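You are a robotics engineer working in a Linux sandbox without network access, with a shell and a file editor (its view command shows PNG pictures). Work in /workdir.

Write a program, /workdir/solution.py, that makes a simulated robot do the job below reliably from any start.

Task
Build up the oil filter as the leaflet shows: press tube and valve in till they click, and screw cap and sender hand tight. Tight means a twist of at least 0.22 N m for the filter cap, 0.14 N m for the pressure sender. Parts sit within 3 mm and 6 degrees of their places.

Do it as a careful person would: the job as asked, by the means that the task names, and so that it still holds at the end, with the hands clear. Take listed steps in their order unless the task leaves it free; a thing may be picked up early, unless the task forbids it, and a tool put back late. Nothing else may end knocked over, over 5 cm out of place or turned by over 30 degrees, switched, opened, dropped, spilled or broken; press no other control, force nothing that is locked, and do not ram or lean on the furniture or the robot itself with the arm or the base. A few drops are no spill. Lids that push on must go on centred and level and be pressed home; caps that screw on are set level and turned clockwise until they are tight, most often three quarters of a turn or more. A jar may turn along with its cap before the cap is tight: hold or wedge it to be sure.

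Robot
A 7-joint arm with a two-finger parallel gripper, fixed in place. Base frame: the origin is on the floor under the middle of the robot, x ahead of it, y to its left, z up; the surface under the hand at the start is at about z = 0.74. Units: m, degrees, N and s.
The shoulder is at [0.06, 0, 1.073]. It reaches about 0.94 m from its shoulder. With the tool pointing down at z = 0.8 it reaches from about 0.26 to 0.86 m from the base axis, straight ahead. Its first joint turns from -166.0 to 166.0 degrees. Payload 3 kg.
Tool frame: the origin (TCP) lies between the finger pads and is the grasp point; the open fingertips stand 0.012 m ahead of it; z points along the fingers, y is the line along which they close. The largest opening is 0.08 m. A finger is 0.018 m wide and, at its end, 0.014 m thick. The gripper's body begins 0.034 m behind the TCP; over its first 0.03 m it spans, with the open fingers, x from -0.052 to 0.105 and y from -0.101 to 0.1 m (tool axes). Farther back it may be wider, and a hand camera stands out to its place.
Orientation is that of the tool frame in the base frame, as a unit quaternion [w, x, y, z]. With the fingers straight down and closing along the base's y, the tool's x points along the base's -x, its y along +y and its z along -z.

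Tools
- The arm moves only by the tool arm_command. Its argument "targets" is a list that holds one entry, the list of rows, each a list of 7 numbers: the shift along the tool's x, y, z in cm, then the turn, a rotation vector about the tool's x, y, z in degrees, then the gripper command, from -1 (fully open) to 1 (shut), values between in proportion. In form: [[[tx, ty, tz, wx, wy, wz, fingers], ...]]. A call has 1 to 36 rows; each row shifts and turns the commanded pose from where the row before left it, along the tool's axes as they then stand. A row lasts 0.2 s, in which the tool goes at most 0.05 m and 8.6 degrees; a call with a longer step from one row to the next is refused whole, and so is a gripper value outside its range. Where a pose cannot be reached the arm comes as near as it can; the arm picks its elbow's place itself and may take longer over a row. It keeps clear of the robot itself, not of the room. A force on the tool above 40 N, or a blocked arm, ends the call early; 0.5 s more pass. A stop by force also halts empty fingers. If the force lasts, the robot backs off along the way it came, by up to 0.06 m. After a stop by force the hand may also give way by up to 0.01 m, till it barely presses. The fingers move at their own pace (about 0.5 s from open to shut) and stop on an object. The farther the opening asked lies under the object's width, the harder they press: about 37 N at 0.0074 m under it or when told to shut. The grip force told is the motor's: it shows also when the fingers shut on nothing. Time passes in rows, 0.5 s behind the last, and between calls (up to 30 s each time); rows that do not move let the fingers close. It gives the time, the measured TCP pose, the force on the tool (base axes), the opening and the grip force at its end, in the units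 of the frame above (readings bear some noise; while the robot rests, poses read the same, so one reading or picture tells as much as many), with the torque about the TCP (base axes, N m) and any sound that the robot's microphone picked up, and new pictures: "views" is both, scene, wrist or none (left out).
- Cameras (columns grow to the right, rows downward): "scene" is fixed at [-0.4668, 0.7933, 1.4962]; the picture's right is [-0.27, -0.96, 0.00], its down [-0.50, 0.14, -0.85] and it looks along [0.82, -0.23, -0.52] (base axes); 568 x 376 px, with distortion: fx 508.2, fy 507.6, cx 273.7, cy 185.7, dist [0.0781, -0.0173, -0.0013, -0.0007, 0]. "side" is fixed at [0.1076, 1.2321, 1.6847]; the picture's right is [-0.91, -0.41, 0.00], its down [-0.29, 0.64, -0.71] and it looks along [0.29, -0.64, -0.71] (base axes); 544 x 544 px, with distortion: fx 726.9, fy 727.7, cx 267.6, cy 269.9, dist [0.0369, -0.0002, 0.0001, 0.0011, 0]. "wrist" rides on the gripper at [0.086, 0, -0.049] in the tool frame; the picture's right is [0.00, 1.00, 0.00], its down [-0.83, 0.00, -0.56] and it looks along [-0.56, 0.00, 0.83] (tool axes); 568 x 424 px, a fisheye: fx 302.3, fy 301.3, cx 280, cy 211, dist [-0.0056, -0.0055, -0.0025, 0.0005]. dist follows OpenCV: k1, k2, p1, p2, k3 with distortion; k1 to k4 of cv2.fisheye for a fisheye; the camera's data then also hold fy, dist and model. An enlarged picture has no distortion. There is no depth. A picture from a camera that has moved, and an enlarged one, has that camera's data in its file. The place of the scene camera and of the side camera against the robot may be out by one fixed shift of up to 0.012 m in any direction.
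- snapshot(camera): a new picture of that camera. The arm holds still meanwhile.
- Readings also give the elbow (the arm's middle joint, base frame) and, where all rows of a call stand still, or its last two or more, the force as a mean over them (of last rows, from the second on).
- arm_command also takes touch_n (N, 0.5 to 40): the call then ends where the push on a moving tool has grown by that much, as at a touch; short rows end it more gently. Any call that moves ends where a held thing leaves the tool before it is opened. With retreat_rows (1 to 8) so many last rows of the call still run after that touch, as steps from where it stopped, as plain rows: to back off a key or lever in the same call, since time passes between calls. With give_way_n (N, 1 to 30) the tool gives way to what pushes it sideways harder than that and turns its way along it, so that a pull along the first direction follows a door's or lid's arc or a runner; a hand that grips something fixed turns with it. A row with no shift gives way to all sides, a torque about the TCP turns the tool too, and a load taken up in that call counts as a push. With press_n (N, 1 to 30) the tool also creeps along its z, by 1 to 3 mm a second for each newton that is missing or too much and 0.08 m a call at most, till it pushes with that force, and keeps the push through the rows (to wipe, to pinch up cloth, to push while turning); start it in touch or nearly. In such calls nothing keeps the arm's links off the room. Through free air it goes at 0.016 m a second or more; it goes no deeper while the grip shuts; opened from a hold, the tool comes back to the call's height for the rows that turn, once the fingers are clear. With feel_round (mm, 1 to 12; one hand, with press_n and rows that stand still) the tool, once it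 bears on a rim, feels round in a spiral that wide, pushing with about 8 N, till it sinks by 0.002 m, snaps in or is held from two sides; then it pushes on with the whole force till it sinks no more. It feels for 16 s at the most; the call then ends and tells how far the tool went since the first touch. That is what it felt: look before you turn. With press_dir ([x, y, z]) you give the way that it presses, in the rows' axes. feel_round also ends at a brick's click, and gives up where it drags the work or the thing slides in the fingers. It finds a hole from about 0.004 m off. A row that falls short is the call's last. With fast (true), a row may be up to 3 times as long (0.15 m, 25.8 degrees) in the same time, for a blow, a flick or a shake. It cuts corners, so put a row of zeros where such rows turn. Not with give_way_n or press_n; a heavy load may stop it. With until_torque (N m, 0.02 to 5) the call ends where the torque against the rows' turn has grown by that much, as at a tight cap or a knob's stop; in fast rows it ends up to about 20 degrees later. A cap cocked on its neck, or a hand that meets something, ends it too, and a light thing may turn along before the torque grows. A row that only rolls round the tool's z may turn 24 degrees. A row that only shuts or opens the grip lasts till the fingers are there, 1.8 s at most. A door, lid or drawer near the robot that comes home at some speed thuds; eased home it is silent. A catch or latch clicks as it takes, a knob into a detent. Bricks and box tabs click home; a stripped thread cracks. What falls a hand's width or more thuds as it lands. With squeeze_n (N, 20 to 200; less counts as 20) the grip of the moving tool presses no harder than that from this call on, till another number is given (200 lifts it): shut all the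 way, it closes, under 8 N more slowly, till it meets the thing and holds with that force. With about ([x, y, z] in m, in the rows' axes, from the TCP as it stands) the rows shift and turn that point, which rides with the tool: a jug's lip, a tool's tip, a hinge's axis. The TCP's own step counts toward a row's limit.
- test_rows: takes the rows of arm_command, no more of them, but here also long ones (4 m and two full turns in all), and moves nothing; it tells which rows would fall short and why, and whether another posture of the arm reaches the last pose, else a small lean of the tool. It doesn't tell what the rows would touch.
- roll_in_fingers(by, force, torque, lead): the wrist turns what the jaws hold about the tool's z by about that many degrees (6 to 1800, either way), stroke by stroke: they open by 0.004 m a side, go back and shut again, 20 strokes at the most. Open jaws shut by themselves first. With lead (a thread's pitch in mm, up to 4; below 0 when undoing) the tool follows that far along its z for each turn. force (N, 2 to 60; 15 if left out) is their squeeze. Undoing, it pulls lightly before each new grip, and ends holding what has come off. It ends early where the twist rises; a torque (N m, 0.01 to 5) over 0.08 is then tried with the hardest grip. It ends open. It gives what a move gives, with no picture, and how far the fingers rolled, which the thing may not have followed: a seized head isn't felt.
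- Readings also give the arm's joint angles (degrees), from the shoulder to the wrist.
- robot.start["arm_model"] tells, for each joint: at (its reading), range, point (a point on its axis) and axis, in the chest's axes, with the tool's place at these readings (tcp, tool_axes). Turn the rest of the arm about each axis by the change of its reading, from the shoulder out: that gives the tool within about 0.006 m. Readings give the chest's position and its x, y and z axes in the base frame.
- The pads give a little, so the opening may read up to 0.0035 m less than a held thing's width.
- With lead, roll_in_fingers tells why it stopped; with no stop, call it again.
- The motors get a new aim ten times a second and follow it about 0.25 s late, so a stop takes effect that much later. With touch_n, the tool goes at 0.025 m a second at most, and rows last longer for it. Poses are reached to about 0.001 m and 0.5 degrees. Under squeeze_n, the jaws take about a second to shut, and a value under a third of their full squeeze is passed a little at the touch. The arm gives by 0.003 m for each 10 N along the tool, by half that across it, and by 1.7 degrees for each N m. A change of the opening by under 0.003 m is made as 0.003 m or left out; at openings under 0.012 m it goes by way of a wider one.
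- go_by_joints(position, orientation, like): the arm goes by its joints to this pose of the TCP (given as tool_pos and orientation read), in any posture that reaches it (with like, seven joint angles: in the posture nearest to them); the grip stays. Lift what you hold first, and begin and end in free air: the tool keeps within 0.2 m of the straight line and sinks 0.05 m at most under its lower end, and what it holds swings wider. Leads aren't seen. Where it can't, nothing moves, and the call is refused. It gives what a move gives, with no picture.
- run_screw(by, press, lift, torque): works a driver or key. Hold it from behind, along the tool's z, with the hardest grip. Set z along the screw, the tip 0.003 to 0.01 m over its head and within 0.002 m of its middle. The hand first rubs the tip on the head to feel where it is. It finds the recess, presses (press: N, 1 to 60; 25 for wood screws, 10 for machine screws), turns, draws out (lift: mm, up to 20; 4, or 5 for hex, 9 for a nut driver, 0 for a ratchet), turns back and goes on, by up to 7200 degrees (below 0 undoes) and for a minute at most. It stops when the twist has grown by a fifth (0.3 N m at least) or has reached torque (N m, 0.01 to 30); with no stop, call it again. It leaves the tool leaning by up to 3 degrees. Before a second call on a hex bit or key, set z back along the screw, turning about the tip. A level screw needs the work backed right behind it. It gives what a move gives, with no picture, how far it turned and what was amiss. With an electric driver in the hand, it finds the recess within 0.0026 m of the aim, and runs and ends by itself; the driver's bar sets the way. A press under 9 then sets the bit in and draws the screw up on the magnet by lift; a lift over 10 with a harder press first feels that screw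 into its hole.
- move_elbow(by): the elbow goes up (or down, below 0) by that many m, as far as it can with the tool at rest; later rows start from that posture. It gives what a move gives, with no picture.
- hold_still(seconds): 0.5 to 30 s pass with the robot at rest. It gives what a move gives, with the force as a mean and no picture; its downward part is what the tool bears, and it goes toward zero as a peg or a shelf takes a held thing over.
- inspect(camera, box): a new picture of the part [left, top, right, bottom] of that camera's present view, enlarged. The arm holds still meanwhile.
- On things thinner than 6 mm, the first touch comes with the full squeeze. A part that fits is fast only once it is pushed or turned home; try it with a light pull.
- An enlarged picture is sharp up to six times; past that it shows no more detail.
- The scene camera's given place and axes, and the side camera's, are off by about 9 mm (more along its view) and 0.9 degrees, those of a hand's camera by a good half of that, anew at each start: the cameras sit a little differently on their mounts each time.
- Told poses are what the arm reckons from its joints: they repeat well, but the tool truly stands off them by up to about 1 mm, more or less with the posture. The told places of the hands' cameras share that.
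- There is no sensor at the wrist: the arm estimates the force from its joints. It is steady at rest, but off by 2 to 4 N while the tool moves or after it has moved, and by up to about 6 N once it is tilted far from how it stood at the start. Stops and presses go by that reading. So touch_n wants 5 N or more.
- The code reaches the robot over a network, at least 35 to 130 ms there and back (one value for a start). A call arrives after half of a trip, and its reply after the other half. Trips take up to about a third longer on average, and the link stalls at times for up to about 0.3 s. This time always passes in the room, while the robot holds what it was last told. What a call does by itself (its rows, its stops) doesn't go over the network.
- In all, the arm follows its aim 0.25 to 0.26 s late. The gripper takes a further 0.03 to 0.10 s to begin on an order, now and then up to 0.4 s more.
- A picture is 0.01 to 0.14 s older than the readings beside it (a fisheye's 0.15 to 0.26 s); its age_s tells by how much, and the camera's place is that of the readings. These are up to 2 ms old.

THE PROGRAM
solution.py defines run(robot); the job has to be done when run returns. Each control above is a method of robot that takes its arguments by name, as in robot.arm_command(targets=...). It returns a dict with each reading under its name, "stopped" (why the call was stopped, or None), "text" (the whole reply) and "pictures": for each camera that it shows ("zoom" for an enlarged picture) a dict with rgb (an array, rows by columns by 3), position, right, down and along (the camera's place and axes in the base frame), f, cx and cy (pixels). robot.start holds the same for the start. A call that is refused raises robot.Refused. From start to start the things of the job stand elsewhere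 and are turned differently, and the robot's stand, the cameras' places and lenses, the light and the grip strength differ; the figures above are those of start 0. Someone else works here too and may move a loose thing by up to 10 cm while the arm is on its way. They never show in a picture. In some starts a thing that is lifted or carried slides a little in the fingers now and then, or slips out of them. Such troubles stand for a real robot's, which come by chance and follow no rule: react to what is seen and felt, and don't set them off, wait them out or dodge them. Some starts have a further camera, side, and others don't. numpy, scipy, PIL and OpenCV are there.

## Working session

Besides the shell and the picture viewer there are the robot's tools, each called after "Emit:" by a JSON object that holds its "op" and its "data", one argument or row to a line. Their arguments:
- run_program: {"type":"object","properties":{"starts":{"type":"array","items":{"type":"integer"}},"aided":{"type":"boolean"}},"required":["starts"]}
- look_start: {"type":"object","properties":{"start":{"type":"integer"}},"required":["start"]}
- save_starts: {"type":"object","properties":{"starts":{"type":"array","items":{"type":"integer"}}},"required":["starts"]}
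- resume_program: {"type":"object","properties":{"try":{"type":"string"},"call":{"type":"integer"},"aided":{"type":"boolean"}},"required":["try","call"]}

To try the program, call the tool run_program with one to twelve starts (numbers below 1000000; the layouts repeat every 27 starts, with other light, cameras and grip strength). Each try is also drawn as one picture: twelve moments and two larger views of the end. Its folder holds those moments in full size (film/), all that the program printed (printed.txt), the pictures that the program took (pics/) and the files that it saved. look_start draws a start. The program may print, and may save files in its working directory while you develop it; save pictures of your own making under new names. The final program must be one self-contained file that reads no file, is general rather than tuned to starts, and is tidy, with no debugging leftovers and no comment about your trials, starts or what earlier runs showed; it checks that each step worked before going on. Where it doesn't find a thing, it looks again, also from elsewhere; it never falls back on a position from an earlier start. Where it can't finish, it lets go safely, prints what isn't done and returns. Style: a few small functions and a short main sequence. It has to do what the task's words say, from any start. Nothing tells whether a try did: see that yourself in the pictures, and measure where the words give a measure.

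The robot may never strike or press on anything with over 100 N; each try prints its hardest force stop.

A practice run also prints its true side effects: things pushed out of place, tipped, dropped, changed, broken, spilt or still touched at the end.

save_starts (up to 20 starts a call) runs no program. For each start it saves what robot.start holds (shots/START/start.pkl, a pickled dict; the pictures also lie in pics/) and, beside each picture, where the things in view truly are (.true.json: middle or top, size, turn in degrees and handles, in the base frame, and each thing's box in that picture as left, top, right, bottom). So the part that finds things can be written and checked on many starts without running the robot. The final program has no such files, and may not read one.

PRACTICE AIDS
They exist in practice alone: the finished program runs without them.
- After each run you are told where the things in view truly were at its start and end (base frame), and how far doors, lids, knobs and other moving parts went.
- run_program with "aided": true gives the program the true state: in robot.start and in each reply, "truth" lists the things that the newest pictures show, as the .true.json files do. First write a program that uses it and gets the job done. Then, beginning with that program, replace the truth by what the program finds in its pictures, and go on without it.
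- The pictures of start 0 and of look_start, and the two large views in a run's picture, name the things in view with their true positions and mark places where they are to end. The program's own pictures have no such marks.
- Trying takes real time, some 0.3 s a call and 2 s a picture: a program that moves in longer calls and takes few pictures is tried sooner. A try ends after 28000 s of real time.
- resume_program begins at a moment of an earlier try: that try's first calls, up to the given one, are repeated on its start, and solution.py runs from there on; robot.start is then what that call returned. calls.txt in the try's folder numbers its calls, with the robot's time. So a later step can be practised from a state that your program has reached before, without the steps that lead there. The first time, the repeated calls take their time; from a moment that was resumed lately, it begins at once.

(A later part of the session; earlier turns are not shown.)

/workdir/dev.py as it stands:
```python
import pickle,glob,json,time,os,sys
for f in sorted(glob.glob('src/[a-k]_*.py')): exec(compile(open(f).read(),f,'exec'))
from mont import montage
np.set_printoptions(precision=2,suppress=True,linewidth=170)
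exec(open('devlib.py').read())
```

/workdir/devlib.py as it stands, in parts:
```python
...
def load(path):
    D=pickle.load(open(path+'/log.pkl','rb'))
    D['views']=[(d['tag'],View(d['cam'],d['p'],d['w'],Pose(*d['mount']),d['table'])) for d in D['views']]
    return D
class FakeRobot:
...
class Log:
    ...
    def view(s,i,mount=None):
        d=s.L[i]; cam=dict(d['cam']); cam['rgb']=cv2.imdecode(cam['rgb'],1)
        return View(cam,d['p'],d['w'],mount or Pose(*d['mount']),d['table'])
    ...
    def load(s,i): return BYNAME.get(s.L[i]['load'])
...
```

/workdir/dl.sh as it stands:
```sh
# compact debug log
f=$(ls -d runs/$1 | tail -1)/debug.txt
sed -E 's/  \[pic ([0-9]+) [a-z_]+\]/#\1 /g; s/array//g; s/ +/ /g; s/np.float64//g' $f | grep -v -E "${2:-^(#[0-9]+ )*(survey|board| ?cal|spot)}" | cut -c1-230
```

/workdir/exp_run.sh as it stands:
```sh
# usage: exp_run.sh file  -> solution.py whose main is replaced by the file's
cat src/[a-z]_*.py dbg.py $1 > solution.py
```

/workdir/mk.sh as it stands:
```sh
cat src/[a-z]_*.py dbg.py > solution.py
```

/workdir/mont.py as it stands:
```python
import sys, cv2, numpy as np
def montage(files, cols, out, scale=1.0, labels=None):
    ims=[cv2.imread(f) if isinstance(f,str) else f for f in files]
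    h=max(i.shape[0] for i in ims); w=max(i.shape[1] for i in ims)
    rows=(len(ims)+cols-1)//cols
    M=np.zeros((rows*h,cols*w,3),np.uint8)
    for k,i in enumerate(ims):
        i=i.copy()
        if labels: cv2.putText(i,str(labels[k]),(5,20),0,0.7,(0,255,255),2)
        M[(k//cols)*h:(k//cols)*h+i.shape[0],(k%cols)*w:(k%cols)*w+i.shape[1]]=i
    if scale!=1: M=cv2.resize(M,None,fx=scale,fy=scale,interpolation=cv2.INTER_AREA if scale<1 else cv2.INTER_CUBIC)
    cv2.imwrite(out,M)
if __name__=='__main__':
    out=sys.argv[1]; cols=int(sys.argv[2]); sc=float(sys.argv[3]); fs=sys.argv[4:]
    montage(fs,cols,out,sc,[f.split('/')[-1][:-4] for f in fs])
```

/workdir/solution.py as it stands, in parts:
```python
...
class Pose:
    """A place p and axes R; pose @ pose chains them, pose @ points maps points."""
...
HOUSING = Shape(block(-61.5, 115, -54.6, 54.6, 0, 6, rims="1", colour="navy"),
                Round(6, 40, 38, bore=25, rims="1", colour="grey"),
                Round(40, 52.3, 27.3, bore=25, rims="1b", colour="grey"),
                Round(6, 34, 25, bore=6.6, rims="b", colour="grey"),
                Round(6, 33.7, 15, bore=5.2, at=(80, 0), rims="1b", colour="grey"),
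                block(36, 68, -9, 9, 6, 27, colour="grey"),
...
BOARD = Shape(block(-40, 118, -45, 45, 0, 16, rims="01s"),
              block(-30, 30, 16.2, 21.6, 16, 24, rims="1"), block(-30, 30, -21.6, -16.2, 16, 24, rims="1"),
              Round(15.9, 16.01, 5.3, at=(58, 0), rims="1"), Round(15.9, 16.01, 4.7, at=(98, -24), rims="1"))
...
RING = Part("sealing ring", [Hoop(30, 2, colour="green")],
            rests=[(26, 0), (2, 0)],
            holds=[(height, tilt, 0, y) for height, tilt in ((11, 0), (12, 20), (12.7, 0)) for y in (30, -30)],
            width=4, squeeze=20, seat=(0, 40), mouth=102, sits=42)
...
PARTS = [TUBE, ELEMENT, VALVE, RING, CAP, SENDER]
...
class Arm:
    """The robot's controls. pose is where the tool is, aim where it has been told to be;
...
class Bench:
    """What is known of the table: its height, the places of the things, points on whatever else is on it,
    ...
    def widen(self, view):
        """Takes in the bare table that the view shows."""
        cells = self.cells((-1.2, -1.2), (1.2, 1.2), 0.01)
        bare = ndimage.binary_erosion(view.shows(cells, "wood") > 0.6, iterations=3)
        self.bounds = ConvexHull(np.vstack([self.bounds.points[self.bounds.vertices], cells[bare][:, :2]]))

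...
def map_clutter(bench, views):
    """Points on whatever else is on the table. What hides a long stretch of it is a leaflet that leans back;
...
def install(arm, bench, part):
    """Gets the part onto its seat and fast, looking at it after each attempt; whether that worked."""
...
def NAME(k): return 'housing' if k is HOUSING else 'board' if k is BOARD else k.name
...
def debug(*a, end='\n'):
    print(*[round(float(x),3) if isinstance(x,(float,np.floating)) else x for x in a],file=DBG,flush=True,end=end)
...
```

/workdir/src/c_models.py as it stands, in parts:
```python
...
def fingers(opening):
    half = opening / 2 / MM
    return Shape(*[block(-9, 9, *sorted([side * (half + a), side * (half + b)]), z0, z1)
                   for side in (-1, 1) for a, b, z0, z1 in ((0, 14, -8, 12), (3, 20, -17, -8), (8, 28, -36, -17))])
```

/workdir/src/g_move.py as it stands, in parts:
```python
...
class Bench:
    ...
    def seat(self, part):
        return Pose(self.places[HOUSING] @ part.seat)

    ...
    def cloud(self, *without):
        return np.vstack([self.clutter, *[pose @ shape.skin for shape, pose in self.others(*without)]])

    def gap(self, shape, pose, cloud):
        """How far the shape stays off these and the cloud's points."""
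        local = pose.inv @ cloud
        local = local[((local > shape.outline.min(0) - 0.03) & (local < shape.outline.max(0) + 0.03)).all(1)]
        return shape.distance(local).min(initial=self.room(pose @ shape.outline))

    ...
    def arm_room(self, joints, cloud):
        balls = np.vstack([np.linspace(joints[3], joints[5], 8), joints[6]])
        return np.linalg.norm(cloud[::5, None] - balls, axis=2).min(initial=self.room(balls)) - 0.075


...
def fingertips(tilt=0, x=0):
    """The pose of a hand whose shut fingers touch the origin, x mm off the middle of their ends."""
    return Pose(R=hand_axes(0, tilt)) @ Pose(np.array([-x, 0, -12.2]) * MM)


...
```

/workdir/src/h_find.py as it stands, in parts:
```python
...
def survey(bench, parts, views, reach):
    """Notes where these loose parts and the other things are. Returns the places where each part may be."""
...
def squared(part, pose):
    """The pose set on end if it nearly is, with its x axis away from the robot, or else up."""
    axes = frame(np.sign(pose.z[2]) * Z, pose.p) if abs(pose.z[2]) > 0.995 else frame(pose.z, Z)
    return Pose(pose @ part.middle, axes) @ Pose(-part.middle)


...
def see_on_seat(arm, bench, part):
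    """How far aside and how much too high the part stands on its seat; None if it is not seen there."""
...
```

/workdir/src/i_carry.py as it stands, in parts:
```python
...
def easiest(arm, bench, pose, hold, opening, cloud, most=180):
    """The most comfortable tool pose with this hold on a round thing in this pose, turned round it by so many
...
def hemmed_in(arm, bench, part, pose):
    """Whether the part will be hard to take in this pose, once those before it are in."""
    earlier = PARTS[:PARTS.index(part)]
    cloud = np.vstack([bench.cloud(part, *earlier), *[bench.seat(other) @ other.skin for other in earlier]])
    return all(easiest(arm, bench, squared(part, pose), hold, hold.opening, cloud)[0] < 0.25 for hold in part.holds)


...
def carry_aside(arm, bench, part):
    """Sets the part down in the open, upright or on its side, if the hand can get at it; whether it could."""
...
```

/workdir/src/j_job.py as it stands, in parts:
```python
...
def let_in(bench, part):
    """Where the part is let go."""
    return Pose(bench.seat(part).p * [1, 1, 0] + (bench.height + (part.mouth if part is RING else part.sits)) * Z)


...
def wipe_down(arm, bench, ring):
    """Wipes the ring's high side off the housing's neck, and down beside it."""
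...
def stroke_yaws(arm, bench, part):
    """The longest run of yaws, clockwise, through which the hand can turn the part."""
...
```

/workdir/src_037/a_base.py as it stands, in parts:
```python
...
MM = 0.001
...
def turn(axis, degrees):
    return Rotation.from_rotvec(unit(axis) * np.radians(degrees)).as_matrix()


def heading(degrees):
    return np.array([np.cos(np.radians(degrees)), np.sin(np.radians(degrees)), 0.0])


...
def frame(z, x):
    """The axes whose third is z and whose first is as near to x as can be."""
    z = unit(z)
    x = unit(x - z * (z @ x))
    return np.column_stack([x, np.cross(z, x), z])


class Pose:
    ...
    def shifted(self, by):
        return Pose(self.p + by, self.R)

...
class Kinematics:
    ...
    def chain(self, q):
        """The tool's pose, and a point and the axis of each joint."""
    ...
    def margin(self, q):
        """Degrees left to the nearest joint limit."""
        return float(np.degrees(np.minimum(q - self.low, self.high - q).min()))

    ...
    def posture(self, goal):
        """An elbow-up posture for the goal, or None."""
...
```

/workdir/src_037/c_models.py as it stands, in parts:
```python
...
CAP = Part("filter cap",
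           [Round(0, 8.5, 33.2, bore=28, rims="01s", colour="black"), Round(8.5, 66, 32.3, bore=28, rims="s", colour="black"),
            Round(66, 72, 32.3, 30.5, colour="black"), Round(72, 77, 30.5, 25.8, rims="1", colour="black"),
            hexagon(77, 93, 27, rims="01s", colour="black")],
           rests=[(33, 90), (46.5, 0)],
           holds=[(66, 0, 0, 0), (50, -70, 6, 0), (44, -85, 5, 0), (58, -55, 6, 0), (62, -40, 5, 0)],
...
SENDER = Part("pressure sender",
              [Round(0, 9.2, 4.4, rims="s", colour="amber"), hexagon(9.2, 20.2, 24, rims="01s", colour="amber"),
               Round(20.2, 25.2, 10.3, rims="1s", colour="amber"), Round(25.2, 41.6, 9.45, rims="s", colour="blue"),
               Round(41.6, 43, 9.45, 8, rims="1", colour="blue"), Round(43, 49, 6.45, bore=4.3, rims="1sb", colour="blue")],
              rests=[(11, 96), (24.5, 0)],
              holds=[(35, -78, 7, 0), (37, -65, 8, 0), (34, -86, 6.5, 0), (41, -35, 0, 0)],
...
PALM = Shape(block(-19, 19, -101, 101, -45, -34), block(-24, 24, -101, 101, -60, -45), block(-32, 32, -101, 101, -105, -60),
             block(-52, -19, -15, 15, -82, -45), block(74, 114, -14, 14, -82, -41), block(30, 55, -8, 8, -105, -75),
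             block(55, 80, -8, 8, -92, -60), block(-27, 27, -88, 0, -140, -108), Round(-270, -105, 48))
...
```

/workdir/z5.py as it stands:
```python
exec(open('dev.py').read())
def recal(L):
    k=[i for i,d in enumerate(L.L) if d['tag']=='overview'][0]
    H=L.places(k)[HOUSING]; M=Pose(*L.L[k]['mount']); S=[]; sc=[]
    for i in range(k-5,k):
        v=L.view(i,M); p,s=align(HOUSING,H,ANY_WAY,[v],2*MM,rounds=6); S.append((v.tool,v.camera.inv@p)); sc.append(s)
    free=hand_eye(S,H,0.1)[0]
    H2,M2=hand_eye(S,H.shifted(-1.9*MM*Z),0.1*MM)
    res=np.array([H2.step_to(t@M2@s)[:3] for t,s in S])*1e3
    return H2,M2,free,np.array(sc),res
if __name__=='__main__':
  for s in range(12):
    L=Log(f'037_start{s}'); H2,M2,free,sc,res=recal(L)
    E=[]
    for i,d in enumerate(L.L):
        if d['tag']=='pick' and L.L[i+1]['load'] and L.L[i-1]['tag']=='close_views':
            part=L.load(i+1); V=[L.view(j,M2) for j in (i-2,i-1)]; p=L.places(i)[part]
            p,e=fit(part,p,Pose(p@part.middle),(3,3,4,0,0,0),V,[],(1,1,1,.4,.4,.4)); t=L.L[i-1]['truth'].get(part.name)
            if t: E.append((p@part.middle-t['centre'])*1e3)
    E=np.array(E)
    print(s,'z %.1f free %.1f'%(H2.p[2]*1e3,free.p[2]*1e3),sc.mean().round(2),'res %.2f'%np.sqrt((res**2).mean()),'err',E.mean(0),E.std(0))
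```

```bash
cd /workdir && cat > resume.py <<'E'
# usage: resume.py run picindex firstpart opening [body]  -> solution.py that goes on from the logged bench
exec(open('dev.py').read())
import base64,subprocess
run,i,k,opening=sys.argv[1],int(sys.argv[2]),int(sys.argv[3]),float(sys.argv[4])
L=Log(run); d=L.L[i]; places=dict(d['places']); mount=d['mount']
clutter,bounds=d.get('clutter',np.zeros((0,3))),d.get('bounds',np.array([[-2,-2],[2,-2],[2,2],[-2,2.]]))
if run.startswith('037'):
    import z5
    H,M=z5.recal(L)[:2]; dz=H.p-places['housing'][0]
    places={n:(p+dz,R) for n,(p,R) in places.items()}; places['housing']=(H.p,H.R); mount=(M.p,M.R)
    b=L.bench(i); arm=Arm(FakeRobot(int(run.split('start')[1]))); b0=Bench(arm); b.bounds=b0.bounds
    V=[L.view(j) for j in range(i) if L.L[j]['tag']=='overview'][-3:]
    for v in V: b.widen(v)
    clutter,bounds=map_clutter(b,V),b.bounds.points[b.bounds.vertices]
st=pickle.load(open(f'shots/{int(run.split("start")[1])%27}/start.pkl','rb'))
lens=[x['cam'] for x in L.L if x['cam'].get('model')=='fisheye'][0]; lens=dict(lens); lens['rgb']=np.zeros((424,568,3),np.uint8)+100
full=cv2.imdecode([x['cam'] for x in L.L if x['cam'].get('model')=='fisheye'][0]['rgb'],1); shape=full.shape; lens.pop('rgb')
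blob=base64.b64encode(pickle.dumps(dict(places=places,mount=mount,clutter=clutter.astype('f4'),bounds=bounds,table=d['table'],lens=lens,shape=shape,model=st['arm_model'],chest=st['chest position']))).decode()
body=open(sys.argv[5]).read() if len(sys.argv)>5 else '''
    for part in PARTS[%d:]:
        if not install(arm, bench, part): print('failed', part.name); break
'''%k
open('/tmp/exp.py','w').write(f'''
import base64
S=pickle.loads(base64.b64decode("{blob}"))
def main(robot):
    robot.start['arm_model']=robot.start.get('arm_model') or S['model']; robot.start.setdefault('chest position',S['chest'])
    robot.start['pictures']=dict(wrist=dict(S['lens'],rgb=np.uint8(np.random.rand(*S['shape'])*255)))
    arm=Arm(robot); arm.table=S['table']; arm.mount=Pose(*S['mount']); arm.opening={opening}
    bench=Bench(arm); names={{NAME(k):k for k in [HOUSING,BOARD]+PARTS}}
    bench.places={{names[n]:Pose(*p) for n,p in S['places'].items()}}; bench.height=bench.places[HOUSING].p[2]
    bench.clutter=S['clutter'].astype(float); bench.bounds=ConvexHull(S['bounds'])
{body}
''')
subprocess.run('sh exp_run.sh /tmp/exp.py',shell=True)
E
cat > /tmp/body.py <<'E'
    stand = see_on_seat(arm, bench, RING); debug(stand)
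    wipe_down(arm, bench, RING)
    stand = see_on_seat(arm, bench, RING); debug(stand)
E
python resume.py 037_start2 54 3 0.08 /tmp/body.py; grep -n inspect runs/037_start2/calls.txt | sed -n 38,46p; grep -c . runs/037_start2/calls.txt; grep -E "snapshot|inspect" runs/037_start2/calls.txt | sed -n 53,58p
```

```text
189:189 397.6 s inspect
191:191 400.7 s inspect
196:196 409.1 s inspect
198:198 412.2 s inspect
203:203 420.8 s inspect
205:205 423.9 s inspect
210:210 432.4 s inspect
212:212 435.5 s inspect
217:217 444.1 s inspect
240
181 388.6 s inspect
185 392.0 s inspect
189 397.6 s inspect
191 400.7 s inspect
196 409.1 s inspect
198 412.2 s inspectTraceback (most recent call last):
  File "/workdir/resume.py", line 9, in <module>
    H,M=z5.recal(L)[:2]; dz=H.p-places['housing'][0]
        ~~~~~~~~^^^
  File "/workdir/z5.py", line 4, in recal
    H=L.places(k)[HOUSING]; M=Pose(*L.L[k]['mount']); S=[]; sc=[]
      ~~~~~~~~~~~^^^^^^^^^
KeyError: <z5.Shape object at 0x7f77513d0590>
```

```bash
cd /workdir && python - <<'E'
s=open('resume.py').read()
s=s.replace("    import z5\n    H,M=z5.recal(L)[:2]","    src=open('z5.py').read(); exec(src[src.index('def recal'):src.index('if __name__')])\n    H,M=recal(L)[:2]")
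open('resume.py','w').write(s)
E
python resume.py 037_start2 54 3 0.08 /tmp/body.py; wc solution.py
```

```text
  1662   9865 214558 solution.py
```

Emit:
{"op": "resume_program", "data": {
  "try": "037_start2",
  "call": 191,
  "aided": true
}}

```text
start 2: the program crashed; ended at 408 s after 5 calls; force stops 0; side effects: none; picture: runs/039_start2/film.png
truly, at the start (base frame, m): filter element middle [0.42, 0.742, 0.771], turned 125.0 degrees; sealing ring middle [0.598, 0.41, 0.766], turned -46.0 degrees; centre tube middle [0.652, 0.496, 0.783], turned -46.0 degrees; bypass valve middle [0.351, 0.555, 0.751], turned 166.0 degrees; filter cap middle [0.589, 0.569, 0.773], turned 85.0 degrees; pressure sender middle [0.581, 0.319, 0.751], turned 62.0 degrees; parts board middle [0.627, 0.438, 0.752], turned -46.0 degrees
truly, at the end (base frame, m): filter element middle [0.442, 0.562, 0.807], turned 116.0 degrees; sealing ring middle [0.442, 0.562, 0.789], turned 51.0 degrees; centre tube middle [0.442, 0.562, 0.803], turned -30.0 degrees; bypass valve middle [0.442, 0.562, 0.842], turned 157.0 degrees; filter cap middle [0.589, 0.569, 0.773], turned 85.0 degrees; pressure sender middle [0.486, 0.287, 0.751], turned 66.0 degrees; parts board middle [0.627, 0.438, 0.752], turned -46.0 degrees; slim relay middle [0.159, 0.787, 0.763], turned -45.0 degrees; cube relay middle [0.199, 0.827, 0.763], turned -45.0 degrees; leaflet middle [0.686, 0.758, 0.873], turned -46.0 degrees; fuse puller middle [0.238, 0.866, 0.765], turned -45.0 degrees; relay carrier middle [0.18, 0.845, 0.748], turned -45.0 degrees; cube relay middle [0.122, 0.824, 0.763], turned -45.0 degrees; slim relay middle [0.162, 0.863, 0.763], turned -45.0 degrees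; cube relay middle [0.202, 0.903, 0.763], turned -45.0 degrees
Traceback (most recent call last):
  File "solution.py", line 1646, in run
    main(Spy(robot))
    ~~~~^^^^^^^^^^^^
  File "solution.py", line 1660, in main
    wipe_down(arm, bench, RING)
    ~~~~~~~~~^^^^^^^^^^^^^^^^^^
  File "solution.py", line 1434, in wipe_down
    touch_down(arm, bench, ring, Pose(bench.seat(ring).p + 0.019 * Z, frame(Z, inward)), [way, way @ Pose(R=turn(Z, 180))], 20)
    ~~~~~~~~~~^^^^^^^^^^^^^^^^^^^^^^^^^^^^^^^^^^^^^^^^^^^^^^^^^^^^^^^^^^^^^^^^^^^^^^^^^^^^^^^^^^^^^^^^^^^^^^^^^^^^^^^^^^^^^^^^^
  File "solution.py", line 1416, in touch_down
    raise NoWay("the hand cannot get at it")
<run_path>.NoWay: the hand cannot get at it
```

```bash
cd /workdir && cat runs/039_start2/debug.txt; cat >> devlib.py <<'E'
def why(arm,b,tool,op,cloud):
    q=arm.kin.posture(tool)
    return f"palm {min(b.gap(PALM,tool.shifted(h*Z),cloud) for h in (0,.02,.04,.06))*1e3:.0f} fing {min(b.gap(fingers(op),tool.shifted(h*Z),cloud) for h in (0,.02,.04,.06))*1e3:.1f} "+('noIK' if q is None else f"m {arm.kin.margin(q):.0f} arm {b.arm_room(arm.kin.chain(q)[1],cloud)*1e3:.0f}")
E
cat > /tmp/z.py <<'E'
exec(open('dev.py').read())
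L=Log('039_start2'); b=L.bench(1); arm=Arm(FakeRobot(2))
way = Pose(-25 * MM * X) @ fingertips(12, -9)
print({NAME:p.p for NAME,p in L.L[1]['places'].items()} if 0 else '')
for w in (way,way @ Pose(R=turn(Z, 180))):
  t=Pose(b.seat(RING).p + 0.019 * Z, frame(Z, heading(87)))@w
  print(t.p-b.places[HOUSING].p,why(arm,b,t,0,b.cloud(RING)))
  for k,p in b.places.items(): print('  ',getattr(k,'name','-'),b.gap(PALM,t,p@k.skin)*1e3,b.gap(fingers(0),t,p@k.skin)*1e3)
E
python /tmp/z.py
```

```text
  [pic 0 close_views]  [pic 1 close_views]seat sealing ring 0.941 0.654 [0.22 0.2  6.19] 10.416 ERR [-0.4  0.6 -0.8] tilt 10.4/11 83.946
Stand(aside=np.float64(0.0006163492126383512), high=np.float64(0.011937235377434314))
touch 0.0
time 502.436

[-0.   -0.04  0.07] palm 8 fing 4.1 m 56 arm -3
   - 85.46431438845414 4.841353527260017
   - 85.46431438845414 55.45321908542711
   centre tube 17.810920133305856 16.73692454284477
   filter element 10.509399323819546 4.265633729077521
   bypass valve 7.898990629221905 22.42984337457377
   filter cap 85.46431438845414 55.45321908542711
   pressure sender 85.46431438845414 55.45321908542711
[-0.   -0.04  0.07] palm 11 fing 4.1 m 19 arm -3
   - 98.36889181100462 4.841353527260017
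   - 98.36889181100462 55.45321908542711
   centre tube 17.810920133305856 16.73692454284477
   filter element 10.509399323819546 4.265633729077521
   bypass valve 12.596982723076344 22.42984337457377
   filter cap 98.36889181100462 55.45321908542711
   pressure sender 98.36889181100462 55.45321908542711
```

```bash
cd /workdir && python - <<'E'
s=open('src/g_move.py').read()
s=s.replace("balls = np.vstack([np.linspace(joints[3], joints[5], 8), joints[6]])","balls = np.linspace(joints[3], joints[5], 8)")
open('src/g_move.py','w').write(s)
E
python resume.py 037_start2 54 3 0.08 /tmp/body.py
```

```text
(no output)
```

Emit:
{"op": "resume_program", "data": {
  "try": "037_start2",
  "call": 191,
  "aided": true
}}

```text
start 2: the program ran to its end; ended at 444 s after 22 calls; force stops 0; side effects: none; picture: runs/040_start2/film.png
truly, at the start (base frame, m): filter element middle [0.42, 0.742, 0.771], turned 125.0 degrees; sealing ring middle [0.598, 0.41, 0.766], turned -46.0 degrees; centre tube middle [0.652, 0.496, 0.783], turned -46.0 degrees; bypass valve middle [0.351, 0.555, 0.751], turned 166.0 degrees; filter cap middle [0.589, 0.569, 0.773], turned 85.0 degrees; pressure sender middle [0.581, 0.319, 0.751], turned 62.0 degrees; parts board middle [0.627, 0.438, 0.752], turned -46.0 degrees
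truly, at the end (base frame, m): filter element middle [0.442, 0.562, 0.807], turned 116.0 degrees; sealing ring middle [0.442, 0.563, 0.782], turned 49.0 degrees; centre tube middle [0.442, 0.562, 0.803], turned -30.0 degrees; bypass valve middle [0.442, 0.562, 0.842], turned 157.0 degrees; filter cap middle [0.589, 0.569, 0.773], turned 85.0 degrees; pressure sender middle [0.486, 0.287, 0.751], turned 66.0 degrees; parts board middle [0.627, 0.438, 0.752], turned -46.0 degrees; slim relay middle [0.159, 0.787, 0.763], turned -45.0 degrees; cube relay middle [0.199, 0.827, 0.763], turned -45.0 degrees; leaflet middle [0.686, 0.758, 0.873], turned -46.0 degrees; fuse puller middle [0.238, 0.866, 0.765], turned -45.0 degrees; relay carrier middle [0.18, 0.845, 0.748], turned -45.0 degrees; cube relay middle [0.122, 0.824, 0.763], turned -45.0 degrees; slim relay middle [0.162, 0.863, 0.763], turned -45.0 degrees; cube relay middle [0.202, 0.903, 0.763], turned -45.0 degrees
```

```bash
cd /workdir && cat runs/040_start2/debug.txt
```

```text
  [pic 0 close_views]  [pic 1 close_views]seat sealing ring 0.877 0.627 [1.37 1.02 5.23] 10.561 ERR [ 0.8  1.4 -1.8] tilt 10.6/11 92.551
Stand(aside=np.float64(0.0019411496799287596), high=np.float64(0.011059886121776167))
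touch 0.459
wipe [443.2 525.8 807.6] [-2.2 -1.7  1.4]
wipe [443.6 520.9 803.4] [-0.7  0.4  0.8]
wipe [443.4 521.2 796.7] [-0.1 -1.   1. ]
  [pic 2 close_views]  [pic 3 close_views]seat sealing ring 0.936 0.592 [-1.26  0.32  1.55] 0.894 ERR [-1.8 -0.3  1.5] tilt 0.9/0 76.107
Stand(aside=np.float64(0.0012972959485103507), high=np.float64(0.0020507868396310944))
time 60.196
```

```bash
cd /workdir && cat > z8.py <<'E'
exec(open('dev.py').read())
src=open('z5.py').read(); exec(src[src.index('def recal'):src.index('if __name__')])
import cProfile,pstats
def setup(s):
    L=Log(f'037_start{s}'); H,M=recal(L)[:2]
    arm=Arm(FakeRobot(s)); b=Bench(arm); b.height=H.p[2]; b.places[HOUSING]=H
    V=[L.view(j,M) for j,d in enumerate(L.L) if d['tag']=='overview'][:3]
    for v in V: b.widen(v)
    return L,arm,b,V,M
if __name__=='__main__':
    s=int(sys.argv[1]); L,arm,b,V,M=setup(s)
    pr=cProfile.Profile(); pr.enable()
    t=time.time(); found=survey(b,PARTS,V,0.4); print('survey',time.time()-t)
    t=time.time(); print([hemmed_in(arm,b,p,b.places[p]) for p in PARTS if p is not RING],time.time()-t)
    pick=lambda *a:print('PICK'); put_down=lambda *a:None
    t=time.time(); print(carry_aside(arm,b,SENDER),time.time()-t)
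    t=time.time(); print(stroke_yaws(arm,b,CAP)[:1],time.time()-t)
    pr.disable(); pstats.Stats(pr).sort_stats('cumtime').print_stats(28)
E
python z8.py 5 2>&1 | cut -c1-170 | grep -v '^$'
```

```text
survey filter cap (1.49, 90, array([454., 579., 774.])) (1.26, 90, array([471., 582., 774.]))
survey filter element (1.48, 0, array([404., 444., 772.])) (0.61, 90, array([406., 434., 763.]))
survey centre tube (1.62, 0, array([683., 345., 783.])) (1.05, 90, array([706., 340., 750.]))
survey sealing ring (1.81, 0, array([629., 259., 767.]))
survey pressure sender (1.61, 96, array([583., 525., 752.])) (1.12, 96, array([593., 510., 752.]))
survey bypass valve (1.63, 0, array([625., 548., 751.])) (1.07, 90, array([628., 552., 752.]))
board [0.91, 0.88, 0.6, 0.6, 0.56, 0.5] 44.18
survey 20.65822172164917
[False, False, False, False, True] 1.8286716938018799
aside pressure sender 1
aside pressure sender [0.45 0.3  0.74] 180 0.519 (array([ 8.5,  0. , 24.5]), array([-1.,  0., -0.]), np.float64(0.04900032548875281))
PICK
True 6.769362688064575
stroke [256] 35 -44.972
[256] 0.5288369655609131
         6225715 function calls (6224406 primitive calls) in 29.785 seconds
   Ordered by: cumulative time
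   List reduced from 392 to 28 due to restriction <28>
   ncalls  tottime  percall  cumtime  percall filename:lineno(function)
        1    0.000    0.000   20.658   20.658 src/h_find.py:172(survey)
        6    0.002    0.000   19.746    3.291 src/h_find.py:119(candidates)
    58636    0.277    0.000   11.562    0.000 src/b_shapes.py:112(distance)
       17    0.007    0.000   10.889    0.641 src/d_view.py:232(scan)
       85    0.008    0.000    9.750    0.115 src/d_view.py:234(search)
      491    1.845    0.004    9.719    0.020 src/d_view.py:219(likeness)
     3373    0.872    0.000    9.214    0.003 src/b_shapes.py:115(trace)
       19    0.005    0.000    8.788    0.463 src/d_view.py:181(fit)
     2105    0.017    0.000    8.682    0.004 src/g_move.py:70(comfort)
      100    0.027    0.000    8.377    0.084 src/i_carry.py:5(easiest)
     2222    0.013    0.000    8.103    0.004 src/g_move.py:61(hand_room)
     4444    1.817    0.000    8.076    0.002 src/g_move.py:55(gap)
      100    0.068    0.001    7.757    0.078 src/d_view.py:142(align)
      720    0.071    0.000    7.388    0.010 src/d_view.py:115(__init__)
      834    0.098    0.000    7.279    0.009 src/d_view.py:100(visible_edges)
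3047/2426    0.005    0.000    6.921    0.003 {built-in method builtins.max}
       88    0.001    0.000    6.917    0.079 src/d_view.py:196(<genexpr>)
        1    0.000    0.000    6.769    6.769 src/i_carry.py:116(carry_aside)
   230258    2.930    0.000    6.289    0.000 src/b_shapes.py:15(distance)
     3738    0.100    0.000    5.914    0.002 src/b_shapes.py:124(hides)
     1473    0.152    0.000    4.721    0.003 src/d_view.py:202(template)
   135349    1.850    0.000    4.434    0.000 src/b_shapes.py:47(distance)
   365607    4.290    0.000    4.290    0.000 src/b_shapes.py:75(outside)
     1644    0.093    0.000    4.109    0.002 src/d_view.py:65(spots)
     8922    0.020    0.000    4.071    0.000 src/d_view.py:40(pixels)
     8922    2.735    0.000    3.273    0.000 src/d_view.py:20(lens_pixels)
   293964    3.089    0.000    3.089    0.000 {method 'reduce' of 'numpy.ufunc' objects}
    80453    2.150    0.000    2.203    0.000 src/a_base.py:68(__matmul__)
```

```bash
cd /workdir && sh mk.sh && python -c "import ast;ast.parse(open('solution.py').read())" && python -m pyflakes solution.py 2>&1 | head
```

```text
python3.13: No module named pyflakes
```

Emit:
{"op": "run_program", "data": {
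  "starts": [32,33,35,12,14,18,19,25],
  "aided": true
}}

```text
start 32: the program ran to its end; ended at 797 s after 371 calls; force stops 0; side effects: none; picture: runs/041_start32/film.png
truly, at the start (base frame, m): filter element middle [0.404, 0.445, 0.771], turned -66.0 degrees; sealing ring middle [0.629, 0.26, 0.766], turned -46.0 degrees; centre tube middle [0.683, 0.346, 0.783], turned -46.0 degrees; bypass valve middle [0.626, 0.548, 0.751], turned 170.0 degrees; filter cap middle [0.455, 0.579, 0.773], turned -171.0 degrees; pressure sender middle [0.584, 0.526, 0.751], turned -173.0 degrees; slim relay middle [0.265, 0.681, 0.763], turned -45.0 degrees; cube relay middle [0.228, 0.718, 0.763], turned -45.0 degrees; cube relay middle [0.304, 0.721, 0.763], turned -45.0 degrees
truly, at the end (base frame, m): filter element middle [0.548, 0.456, 0.807], turned -73.0 degrees; sealing ring middle [0.629, 0.26, 0.766], turned -46.0 degrees; centre tube middle [0.548, 0.456, 0.803], turned -34.0 degrees; bypass valve middle [0.548, 0.456, 0.842], turned -172.0 degrees; filter cap middle [0.455, 0.579, 0.773], turned -171.0 degrees; pressure sender middle [0.308, 0.476, 0.751], turned -44.0 degrees; parts board middle [0.658, 0.288, 0.752], turned -46.0 degrees; leaflet middle [0.792, 0.582, 0.873], turned -43.0 degrees; slim relay middle [0.265, 0.681, 0.763], turned -45.0 degrees; cube relay middle [0.304, 0.721, 0.763], turned -45.0 degrees; fuse puller middle [0.344, 0.76, 0.765], turned -45.0 degrees; relay carrier middle [0.286, 0.739, 0.748], turned -45.0 degrees; cube relay middle [0.228, 0.718, 0.763], turned -45.0 degrees; slim relay middle [0.268, 0.757, 0.763], turned -45.0 degrees; cube relay middle [0.307, 0.797, 0.763], turned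 -45.0 degrees
sealing ring: the hand cannot get at it
sealing ring: the hand cannot get at it
sealing ring: the hand cannot get at it
sealing ring: the hand cannot get at it
sealing ring: the hand cannot get at it
sealing ring: the hand cannot get at it
sealing ring: the hand cannot get at it
sealing ring: the hand cannot get at it
sealing ring: the hand cannot get at it
sealing ring: the hand cannot get at it
not done: sealing ring, filter cap, pressure sender

start 33: the program ran to its end; ended at 891 s after 397 calls; force stops 0; side effects: none; picture: runs/041_start33/film.png
truly, at the start (base frame, m): filter element middle [0.28, 0.53, 0.771], turned 56.0 degrees; sealing ring middle [0.569, 0.373, 0.766], turned -41.0 degrees; centre tube middle [0.616, 0.463, 0.783], turned -41.0 degrees; bypass valve middle [0.461, 0.581, 0.757], turned 163.0 degrees; filter cap middle [0.383, 0.75, 0.773], turned -109.0 degrees; pressure sender middle [0.429, 0.534, 0.757], turned -145.0 degrees; parts board middle [0.595, 0.403, 0.752], turned -41.0 degrees
truly, at the end (base frame, m): filter element middle [0.407, 0.598, 0.807], turned 49.0 degrees; sealing ring middle [0.569, 0.373, 0.766], turned -41.0 degrees; centre tube middle [0.406, 0.598, 0.803], turned -23.0 degrees; bypass valve middle [0.406, 0.598, 0.842], turned 65.0 degrees; filter cap middle [0.383, 0.75, 0.773], turned -109.0 degrees; pressure sender middle [0.367, 0.376, 0.751], turned -36.0 degrees; parts board middle [0.595, 0.403, 0.752], turned -41.0 degrees; leaflet middle [0.664, 0.752, 0.873], turned -36.0 degrees; slim relay middle [0.123, 0.822, 0.763], turned -45.0 degrees; cube relay middle [0.163, 0.862, 0.763], turned -45.0 degrees; fuse puller middle [0.203, 0.902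, 0.765], turned -45.0 degrees; relay carrier middle [0.145, 0.88, 0.748], turned -45.0 degrees; cube relay middle [0.087, 0.859, 0.763], turned -45.0 degrees; slim relay middle [0.126, 0.899, 0.763], turned -45.0 degrees; cube relay middle [0.166, 0.938, 0.763], turned -45.0 degrees
sealing ring: the hand cannot get at it
sealing ring: the hand cannot get at it
sealing ring: the hand cannot get at it
sealing ring: the hand cannot get at it
sealing ring: the hand cannot get at it
sealing ring: the hand cannot get at it
sealing ring: the hand cannot get at it
sealing ring: the hand cannot get at it
sealing ring: the hand cannot get at it
sealing ring: the hand cannot get at it
not done: sealing ring, filter cap, pressure sender

start 35: the program ran to its end; ended at 728 s after 346 calls; force stops 0; side effects: none; picture: runs/041_start35/film.png
truly, at the start (base frame, m): filter element middle [0.346, 0.788, 0.771], turned 114.0 degrees; sealing ring middle [0.576, 0.373, 0.766], turned -60.0 degrees; centre tube middle [0.65, 0.443, 0.783], turned -60.0 degrees; bypass valve middle [0.48, 0.503, 0.757], turned -168.0 degrees; filter cap middle [0.333, 0.658, 0.773], turned -75.0 degrees; pressure sender middle [0.496, 0.619, 0.751], turned 27.0 degrees
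truly, at the end (base frame, m): filter element middle [0.406, 0.527, 0.807], turned 129.0 degrees; sealing ring middle [0.576, 0.373, 0.766], turned -61.0 degrees; centre tube middle [0.407, 0.527, 0.803], turned -44.0 degrees; bypass valve middle [0.407, 0.527, 0.842], turned -141.0 degrees; filter cap middle [0.333, 0.658, 0.773], turned -75.0 degrees; pressure sender middle [0.188, 0.546, 0.751], turned -20.0 degrees; parts board middle [0.611, 0.393, 0.752], turned -61.0 degrees; leaflet middle [0.62, 0.727, 0.873], turned -43.0 degrees; slim relay middle [0.124, 0.752, 0.763], turned -45.0 degrees; cube relay middle [0.163, 0.791, 0.763], turned -45.0 degrees; fuse puller middle [0.203, 0.831, 0.765], turned -45.0 degrees; relay carrier middle [0.145, 0.81, 0.748], turned -45.0 degrees; cube relay middle [0.087, 0.788, 0.763], turned -45.0 degrees; slim relay middle [0.127, 0.828, 0.763], turned -45.0 degrees; cube relay middle [0.166, 0.868, 0.763], turned -45.0 degrees
sealing ring: the hand cannot get at it
sealing ring: the hand cannot get at it
sealing ring: the hand cannot get at it
sealing ring: the hand cannot get at it
sealing ring: the hand cannot get at it
sealing ring: the hand cannot get at it
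sealing ring: the hand cannot get at it
sealing ring: the hand cannot get at it
sealing ring: the hand cannot get at it
sealing ring: the hand cannot get at it
not done: sealing ring, filter cap, pressure sender

start 12: the program ran to its end; ended at 924 s after 423 calls; force stops 0; side effects: none; picture: runs/041_start12/film.png
truly, at the start (base frame, m): filter element middle [0.495, 0.756, 0.771], turned 130.0 degrees; sealing ring middle [0.526, 0.235, 0.766], turned -23.0 degrees; centre tube middle [0.542, 0.335, 0.783], turned -23.0 degrees; bypass valve middle [0.574, 0.502, 0.751], turned 169.0 degrees; filter cap middle [0.306, 0.645, 0.773], turned -2.0 degrees; pressure sender middle [0.379, 0.448, 0.752], turned -78.0 degrees; slim relay middle [0.159, 0.716, 0.763], turned -45.0 degrees; cube relay middle [0.122, 0.753, 0.763], turned -45.0 degrees; cube relay middle [0.198, 0.756, 0.763], turned -45.0 degrees
truly, at the end (base frame, m): filter element middle [0.442, 0.492, 0.807], turned 142.0 degrees; sealing ring middle [0.441, 0.492, 0.782], turned -84.0 degrees; centre tube middle [0.442, 0.492, 0.803], turned -8.0 degrees; bypass valve middle [0.442, 0.492, 0.843], turned 172.0 degrees; filter cap middle [0.442, 0.492, 0.831], turned -8.0 degrees; pressure sender middle [0.498, 0.435, 0.79], turned 69.0 degrees; parts board middle [0.541, 0.271, 0.752], turned -23.0 degrees; leaflet middle [0.719, 0.572, 0.873], turned -51.0 degrees; slim relay middle [0.159, 0.716, 0.763], turned -45.0 degrees; cube relay middle [0.198, 0.756, 0.763], turned -45.0 degrees; fuse puller middle [0.238, 0.796, 0.765], turned -45.0 degrees
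the filter is built up

start 14: the program ran to its end; ended at 627 s after 318 calls; force stops 0; side effects: none; picture: runs/041_start14/film.png
truly, at the start (base frame, m): filter element middle [0.491, 0.661, 0.771], turned -105.0 degrees; sealing ring middle [0.542, 0.402, 0.766], turned -48.0 degrees; centre tube middle [0.599, 0.486, 0.783], turned -48.0 degrees; bypass valve middle [0.613, 0.581, 0.751], turned 102.0 degrees; filter cap middle [0.272, 0.755, 0.773], turned -134.0 degrees; pressure sender middle [0.647, 0.536, 0.751], turned -17.0 degrees; parts board middle [0.571, 0.429, 0.752], turned -48.0 degrees
truly, at the end (base frame, m): filter element middle [0.407, 0.598, 0.807], turned -112.0 degrees; sealing ring middle [0.542, 0.402, 0.766], turned -48.0 degrees; centre tube middle [0.406, 0.598, 0.803], turned -31.0 degrees; bypass valve middle [0.406, 0.598, 0.842], turned 113.0 degrees; filter cap middle [0.272, 0.755, 0.773], turned -134.0 degrees; pressure sender middle [0.647, 0.536, 0.751], turned -17.0 degrees; parts board middle [0.572, 0.428, 0.752], turned -48.0 degrees; slim relay middle [0.123, 0.822, 0.763], turned -45.0 degrees; cube relay middle [0.163, 0.862, 0.763], turned -45.0 degrees; leaflet middle [0.649, 0.813, 0.873], turned -45.0 degrees; fuse puller middle [0.203, 0.902, 0.765], turned -45.0 degrees; relay carrier middle [0.145, 0.88, 0.748], turned -45.0 degrees; cube relay middle [0.087, 0.859, 0.763], turned -45.0 degrees; slim relay middle [0.126, 0.899, 0.763], turned -45.0 degrees; cube relay middle [0.166, 0.938, 0.763], turned -45.0 degrees
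sealing ring: the hand cannot get at it
sealing ring: the hand cannot get at it
sealing ring: the hand cannot get at it
sealing ring: the hand cannot get at it
sealing ring: the hand cannot get at it
sealing ring: the hand cannot get at it
sealing ring: the hand cannot get at it
sealing ring: the hand cannot get at it
sealing ring: the hand cannot get at it
sealing ring: the hand cannot get at it
not done: sealing ring, filter cap, pressure sender

start 18: the program ran to its end; ended at 1414 s after 623 calls; force stops 1, the hardest at 40 N; side effects: none; picture: runs/041_start18/film.png
truly, at the start (base frame, m): filter element middle [0.599, 0.609, 0.771], turned -91.0 degrees; sealing ring middle [0.568, 0.338, 0.766], turned -40.0 degrees; centre tube middle [0.614, 0.429, 0.783], turned -40.0 degrees; bypass valve middle [0.462, 0.677, 0.751], turned 56.0 degrees; filter cap middle [0.331, 0.421, 0.773], turned -65.0 degrees; pressure sender middle [0.516, 0.438, 0.751], turned 169.0 degrees
truly, at the end (base frame, m): filter element middle [0.442, 0.563, 0.807], turned -84.0 degrees; sealing ring middle [0.568, 0.338, 0.766], turned -40.0 degrees; centre tube middle [0.442, 0.562, 0.803], turned -26.0 degrees; bypass valve middle [0.442, 0.562, 0.842], turned 62.0 degrees; filter cap middle [0.331, 0.421, 0.773], turned -65.0 degrees; pressure sender middle [0.203, 0.561, 0.751], turned -21.0 degrees; parts board middle [0.594, 0.369, 0.752], turned -40.0 degrees; leaflet middle [0.644, 0.787, 0.873], turned -44.0 degrees; slim relay middle [0.159, 0.787, 0.763], turned -45.0 degrees; cube relay middle [0.198, 0.827, 0.763], turned -45.0 degrees; fuse puller middle [0.238, 0.866, 0.765], turned -45.0 degrees; relay carrier middle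 [0.18, 0.845, 0.748], turned -45.0 degrees; cube relay middle [0.122, 0.824, 0.763], turned -45.0 degrees; slim relay middle [0.162, 0.863, 0.763], turned -45.0 degrees; cube relay middle [0.201, 0.903, 0.763], turned -45.0 degrees
centre tube: it did not go in
centre tube: there is no place to look from
centre tube: there is no place to look from
sealing ring: the hand cannot get at it
sealing ring: the hand cannot get at it
sealing ring: the hand cannot get at it
sealing ring: the hand cannot get at it
sealing ring: the hand cannot get at it
sealing ring: the hand cannot get at it
sealing ring: the hand cannot get at it
sealing ring: the hand cannot get at it
sealing ring: the hand cannot get at it
sealing ring: the hand cannot get at it
not done: sealing ring, filter cap, pressure sender

start 19: the program ran to its end; ended at 895 s after 407 calls; force stops 0; side effects: none; picture: runs/041_start19/film.png
truly, at the start (base frame, m): filter element middle [0.4, 0.754, 0.771], turned 20.0 degrees; sealing ring middle [0.552, 0.44, 0.766], turned -76.0 degrees; centre tube middle [0.642, 0.487, 0.783], turned -76.0 degrees; bypass valve middle [0.508, 0.597, 0.751], turned -47.0 degrees; filter cap middle [0.35, 0.513, 0.773], turned -76.0 degrees; pressure sender middle [0.478, 0.667, 0.751], turned -71.0 degrees; parts board middle [0.59, 0.449, 0.752], turned -76.0 degrees
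truly, at the end (base frame, m): filter element middle [0.406, 0.598, 0.807], turned 13.0 degrees; sealing ring middle [0.552, 0.439, 0.766], turned -76.0 degrees; centre tube middle [0.406, 0.598, 0.803], turned -59.0 degrees; bypass valve middle [0.406, 0.598, 0.842], turned -3.0 degrees; filter cap middle [0.35, 0.513, 0.773], turned -76.0 degrees; pressure sender middle [0.406, 0.357, 0.751], turned -48.0 degrees; parts board middle [0.591, 0.449, 0.752], turned -76.0 degrees; slim relay middle [0.123, 0.822, 0.763], turned -45.0 degrees; leaflet middle [0.634, 0.812, 0.873], turned -48.0 degrees; cube relay middle [0.163, 0.862, 0.763], turned -45.0 degrees; fuse puller middle [0.203, 0.902, 0.765], turned -45.0 degrees; relay carrier middle [0.145, 0.88, 0.748], turned -45.0 degrees; cube relay middle [0.087, 0.859, 0.763], turned -45.0 degrees; slim relay middle [0.126, 0.899, 0.763], turned -45.0 degrees; cube relay middle [0.166, 0.938, 0.763], turned -45.0 degrees
sealing ring: the hand cannot get at it
sealing ring: the hand cannot get at it
sealing ring: the hand cannot get at it
sealing ring: the hand cannot get at it
sealing ring: the hand cannot get at it
sealing ring: the hand cannot get at it
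sealing ring: the hand cannot get at it
sealing ring: the hand cannot get at it
sealing ring: the hand cannot get at it
sealing ring: the hand cannot get at it
not done: sealing ring, filter cap, pressure sender

start 25: the program ran to its end; ended at 880 s after 399 calls; force stops 0; side effects: none; picture: runs/041_start25/film.png
truly, at the start (base frame, m): filter element middle [0.3, 0.541, 0.771], turned -177.0 degrees; sealing ring middle [0.495, 0.38, 0.766], turned -30.0 degrees; centre tube middle [0.523, 0.478, 0.783], turned -30.0 degrees; bypass valve middle [0.553, 0.664, 0.751], turned -39.0 degrees; filter cap middle [0.461, 0.693, 0.773], turned -114.0 degrees; pressure sender middle [0.467, 0.587, 0.757], turned 178.0 degrees; slim relay middle [0.124, 0.822, 0.763], turned -45.0 degrees; cube relay middle [0.087, 0.859, 0.763], turned -45.0 degrees; cube relay middle [0.163, 0.862, 0.763], turned -45.0 degrees
truly, at the end (base frame, m): filter element middle [0.406, 0.598, 0.807], turned 177.0 degrees; sealing ring middle [0.495, 0.38, 0.766], turned -30.0 degrees; centre tube middle [0.407, 0.598, 0.803], turned -18.0 degrees; bypass valve middle [0.407, 0.598, 0.842], turned -176.0 degrees; filter cap middle [0.164, 0.618, 0.774], turned 165.0 degrees; pressure sender middle [0.308, 0.377, 0.751], turned -39.0 degrees; parts board middle [0.515, 0.415, 0.752], turned -30.0 degrees; slim relay middle [0.124, 0.822, 0.763], turned -45.0 degrees; cube relay middle [0.163, 0.862, 0.763], turned -45.0 degrees; leaflet middle [0.657, 0.79, 0.873], turned -45.0 degrees; fuse puller middle [0.203, 0.902, 0.765], turned -45.0 degrees; relay carrier middle [0.145, 0.88, 0.748], turned -45.0 degrees; cube relay middle [0.087, 0.859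, 0.763], turned -45.0 degrees
sealing ring: the hand cannot get at it
sealing ring: the hand cannot get at it
sealing ring: the hand cannot get at it
sealing ring: the hand cannot get at it
sealing ring: the hand cannot get at it
sealing ring: the hand cannot get at it
sealing ring: the hand cannot get at it
sealing ring: the hand cannot get at it
sealing ring: the hand cannot get at it
sealing ring: the hand cannot get at it
not done: sealing ring, filter cap, pressure sender
```

```bash
cd /workdir; sh dl.sh 041_start14 "^(#[0-9]+ )*(survey|board| ?cal|spot| cand)" | grep -A8 "===== sealing" | head -14; cat > /tmp/z.py <<'E'
exec(open('dev.py').read())
for s in (14,12):
  L=Log(f'041_start{s}'); arm=Arm(FakeRobot(s))
  i=[k for k,d in enumerate(L.L) if d['by']=='see_on_seat'][6]-1 if s==12 else None
  if s==14: i=[k for k,d in enumerate(L.L) if d['by']=='see_on_seat'][6]
  b=L.bench(i); p=squared(RING,b.places[RING]); print(s,i,p.p-b.height*Z,b.places[BOARD].p-b.height*Z)
  for h in RING.holds:
    print(h.opening, easiest(arm,b,p,h,h.opening,b.cloud(RING))[0], easiest(arm,b,squared(RING,let_in(b,RING)),h,h.opening,b.cloud(RING))[0], why(arm,b,squared(RING,let_in(b,RING))@h,h.opening,b.cloud(RING)))
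E
python /tmp/z.py
```

```text
===== sealing ring set_in None t 552.898
#43 #44 cand sealing ring 0.645 0.723 3.056 0.0
measure sealing ring (1.73, 0) (1.37, 3) [542.04 400.69 766.39] ERR [ 0. -1.3 0.4] tilt 0.0/0
plan 0.0 None
TROUBLE the hand cannot get at it None
#45 #46 seat sealing ring 0.374 -0.0 [0.72 0.51 1.56] 0.721 ERR [-134.9 195.3 18. ] tilt 0.7/0 -52.128
===== sealing ring set_in None t 603.621
#50 #51 cand sealing ring 0.709 0.707 3.625 0.0
measure sealing ring (1.68, 0) (1.42, 4) [541.92 401.15 766.39] ERR [-0.1 -0.8 0.4] tilt 0.0/0
plan 0.0 None
TROUBLE the hand cannot get at it None
#52 #53 seat sealing ring 0.398 0.0 [0.54 0.64 5.16] 0.373 ERR [-135.1 195.4 21.5] tilt 0.4/0 59.858
===== sealing ring set_in None t 677.02
#57 #58 cand sealing ring 0.62 0.69 2.35 0.0
14 45 [0.54 0.4  0.02] [0.54 0.4  0.  ]
0.012793929453689682 0.92 0.0 palm 147 fing -1.2 m 59 arm 149
0.012600532259278773 0.92 0.0 palm 147 fing -1.5 m 59 arm 150
0.012712159884896433 0.92 0.0 palm 114 fing -1.2 m 49 arm 146
0.011911487180578037 0.9299999999999999 0.0 palm 114 fing -1.1 m 48 arm 148
0.012793929453689682 0.92 0.0 palm 149 fing -1.2 m 59 arm 151
0.012600532259278773 0.92 0.0 palm 149 fing -1.5 m 60 arm 152
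12 61 [0.53 0.23 0.02] [0.53 0.24 0.  ]
0.012793929453689682 0.96 0.0 palm 147 fing -1.2 m 63 arm 148
0.012600532259278773 0.96 0.0 palm 147 fing -1.5 m 62 arm 150
0.012712159884896433 0.96 0.0 palm 114 fing -1.2 m 42 arm 145
0.011911487180578037 0.9401800772423569 0.08645477055012965 palm 114 fing -1.1 m 41 arm 148
0.012793929453689682 0.96 0.0 palm 149 fing -1.2 m 63 arm 150
0.012600532259278773 0.96 0.0 palm 149 fing -1.5 m 62 arm 151
```

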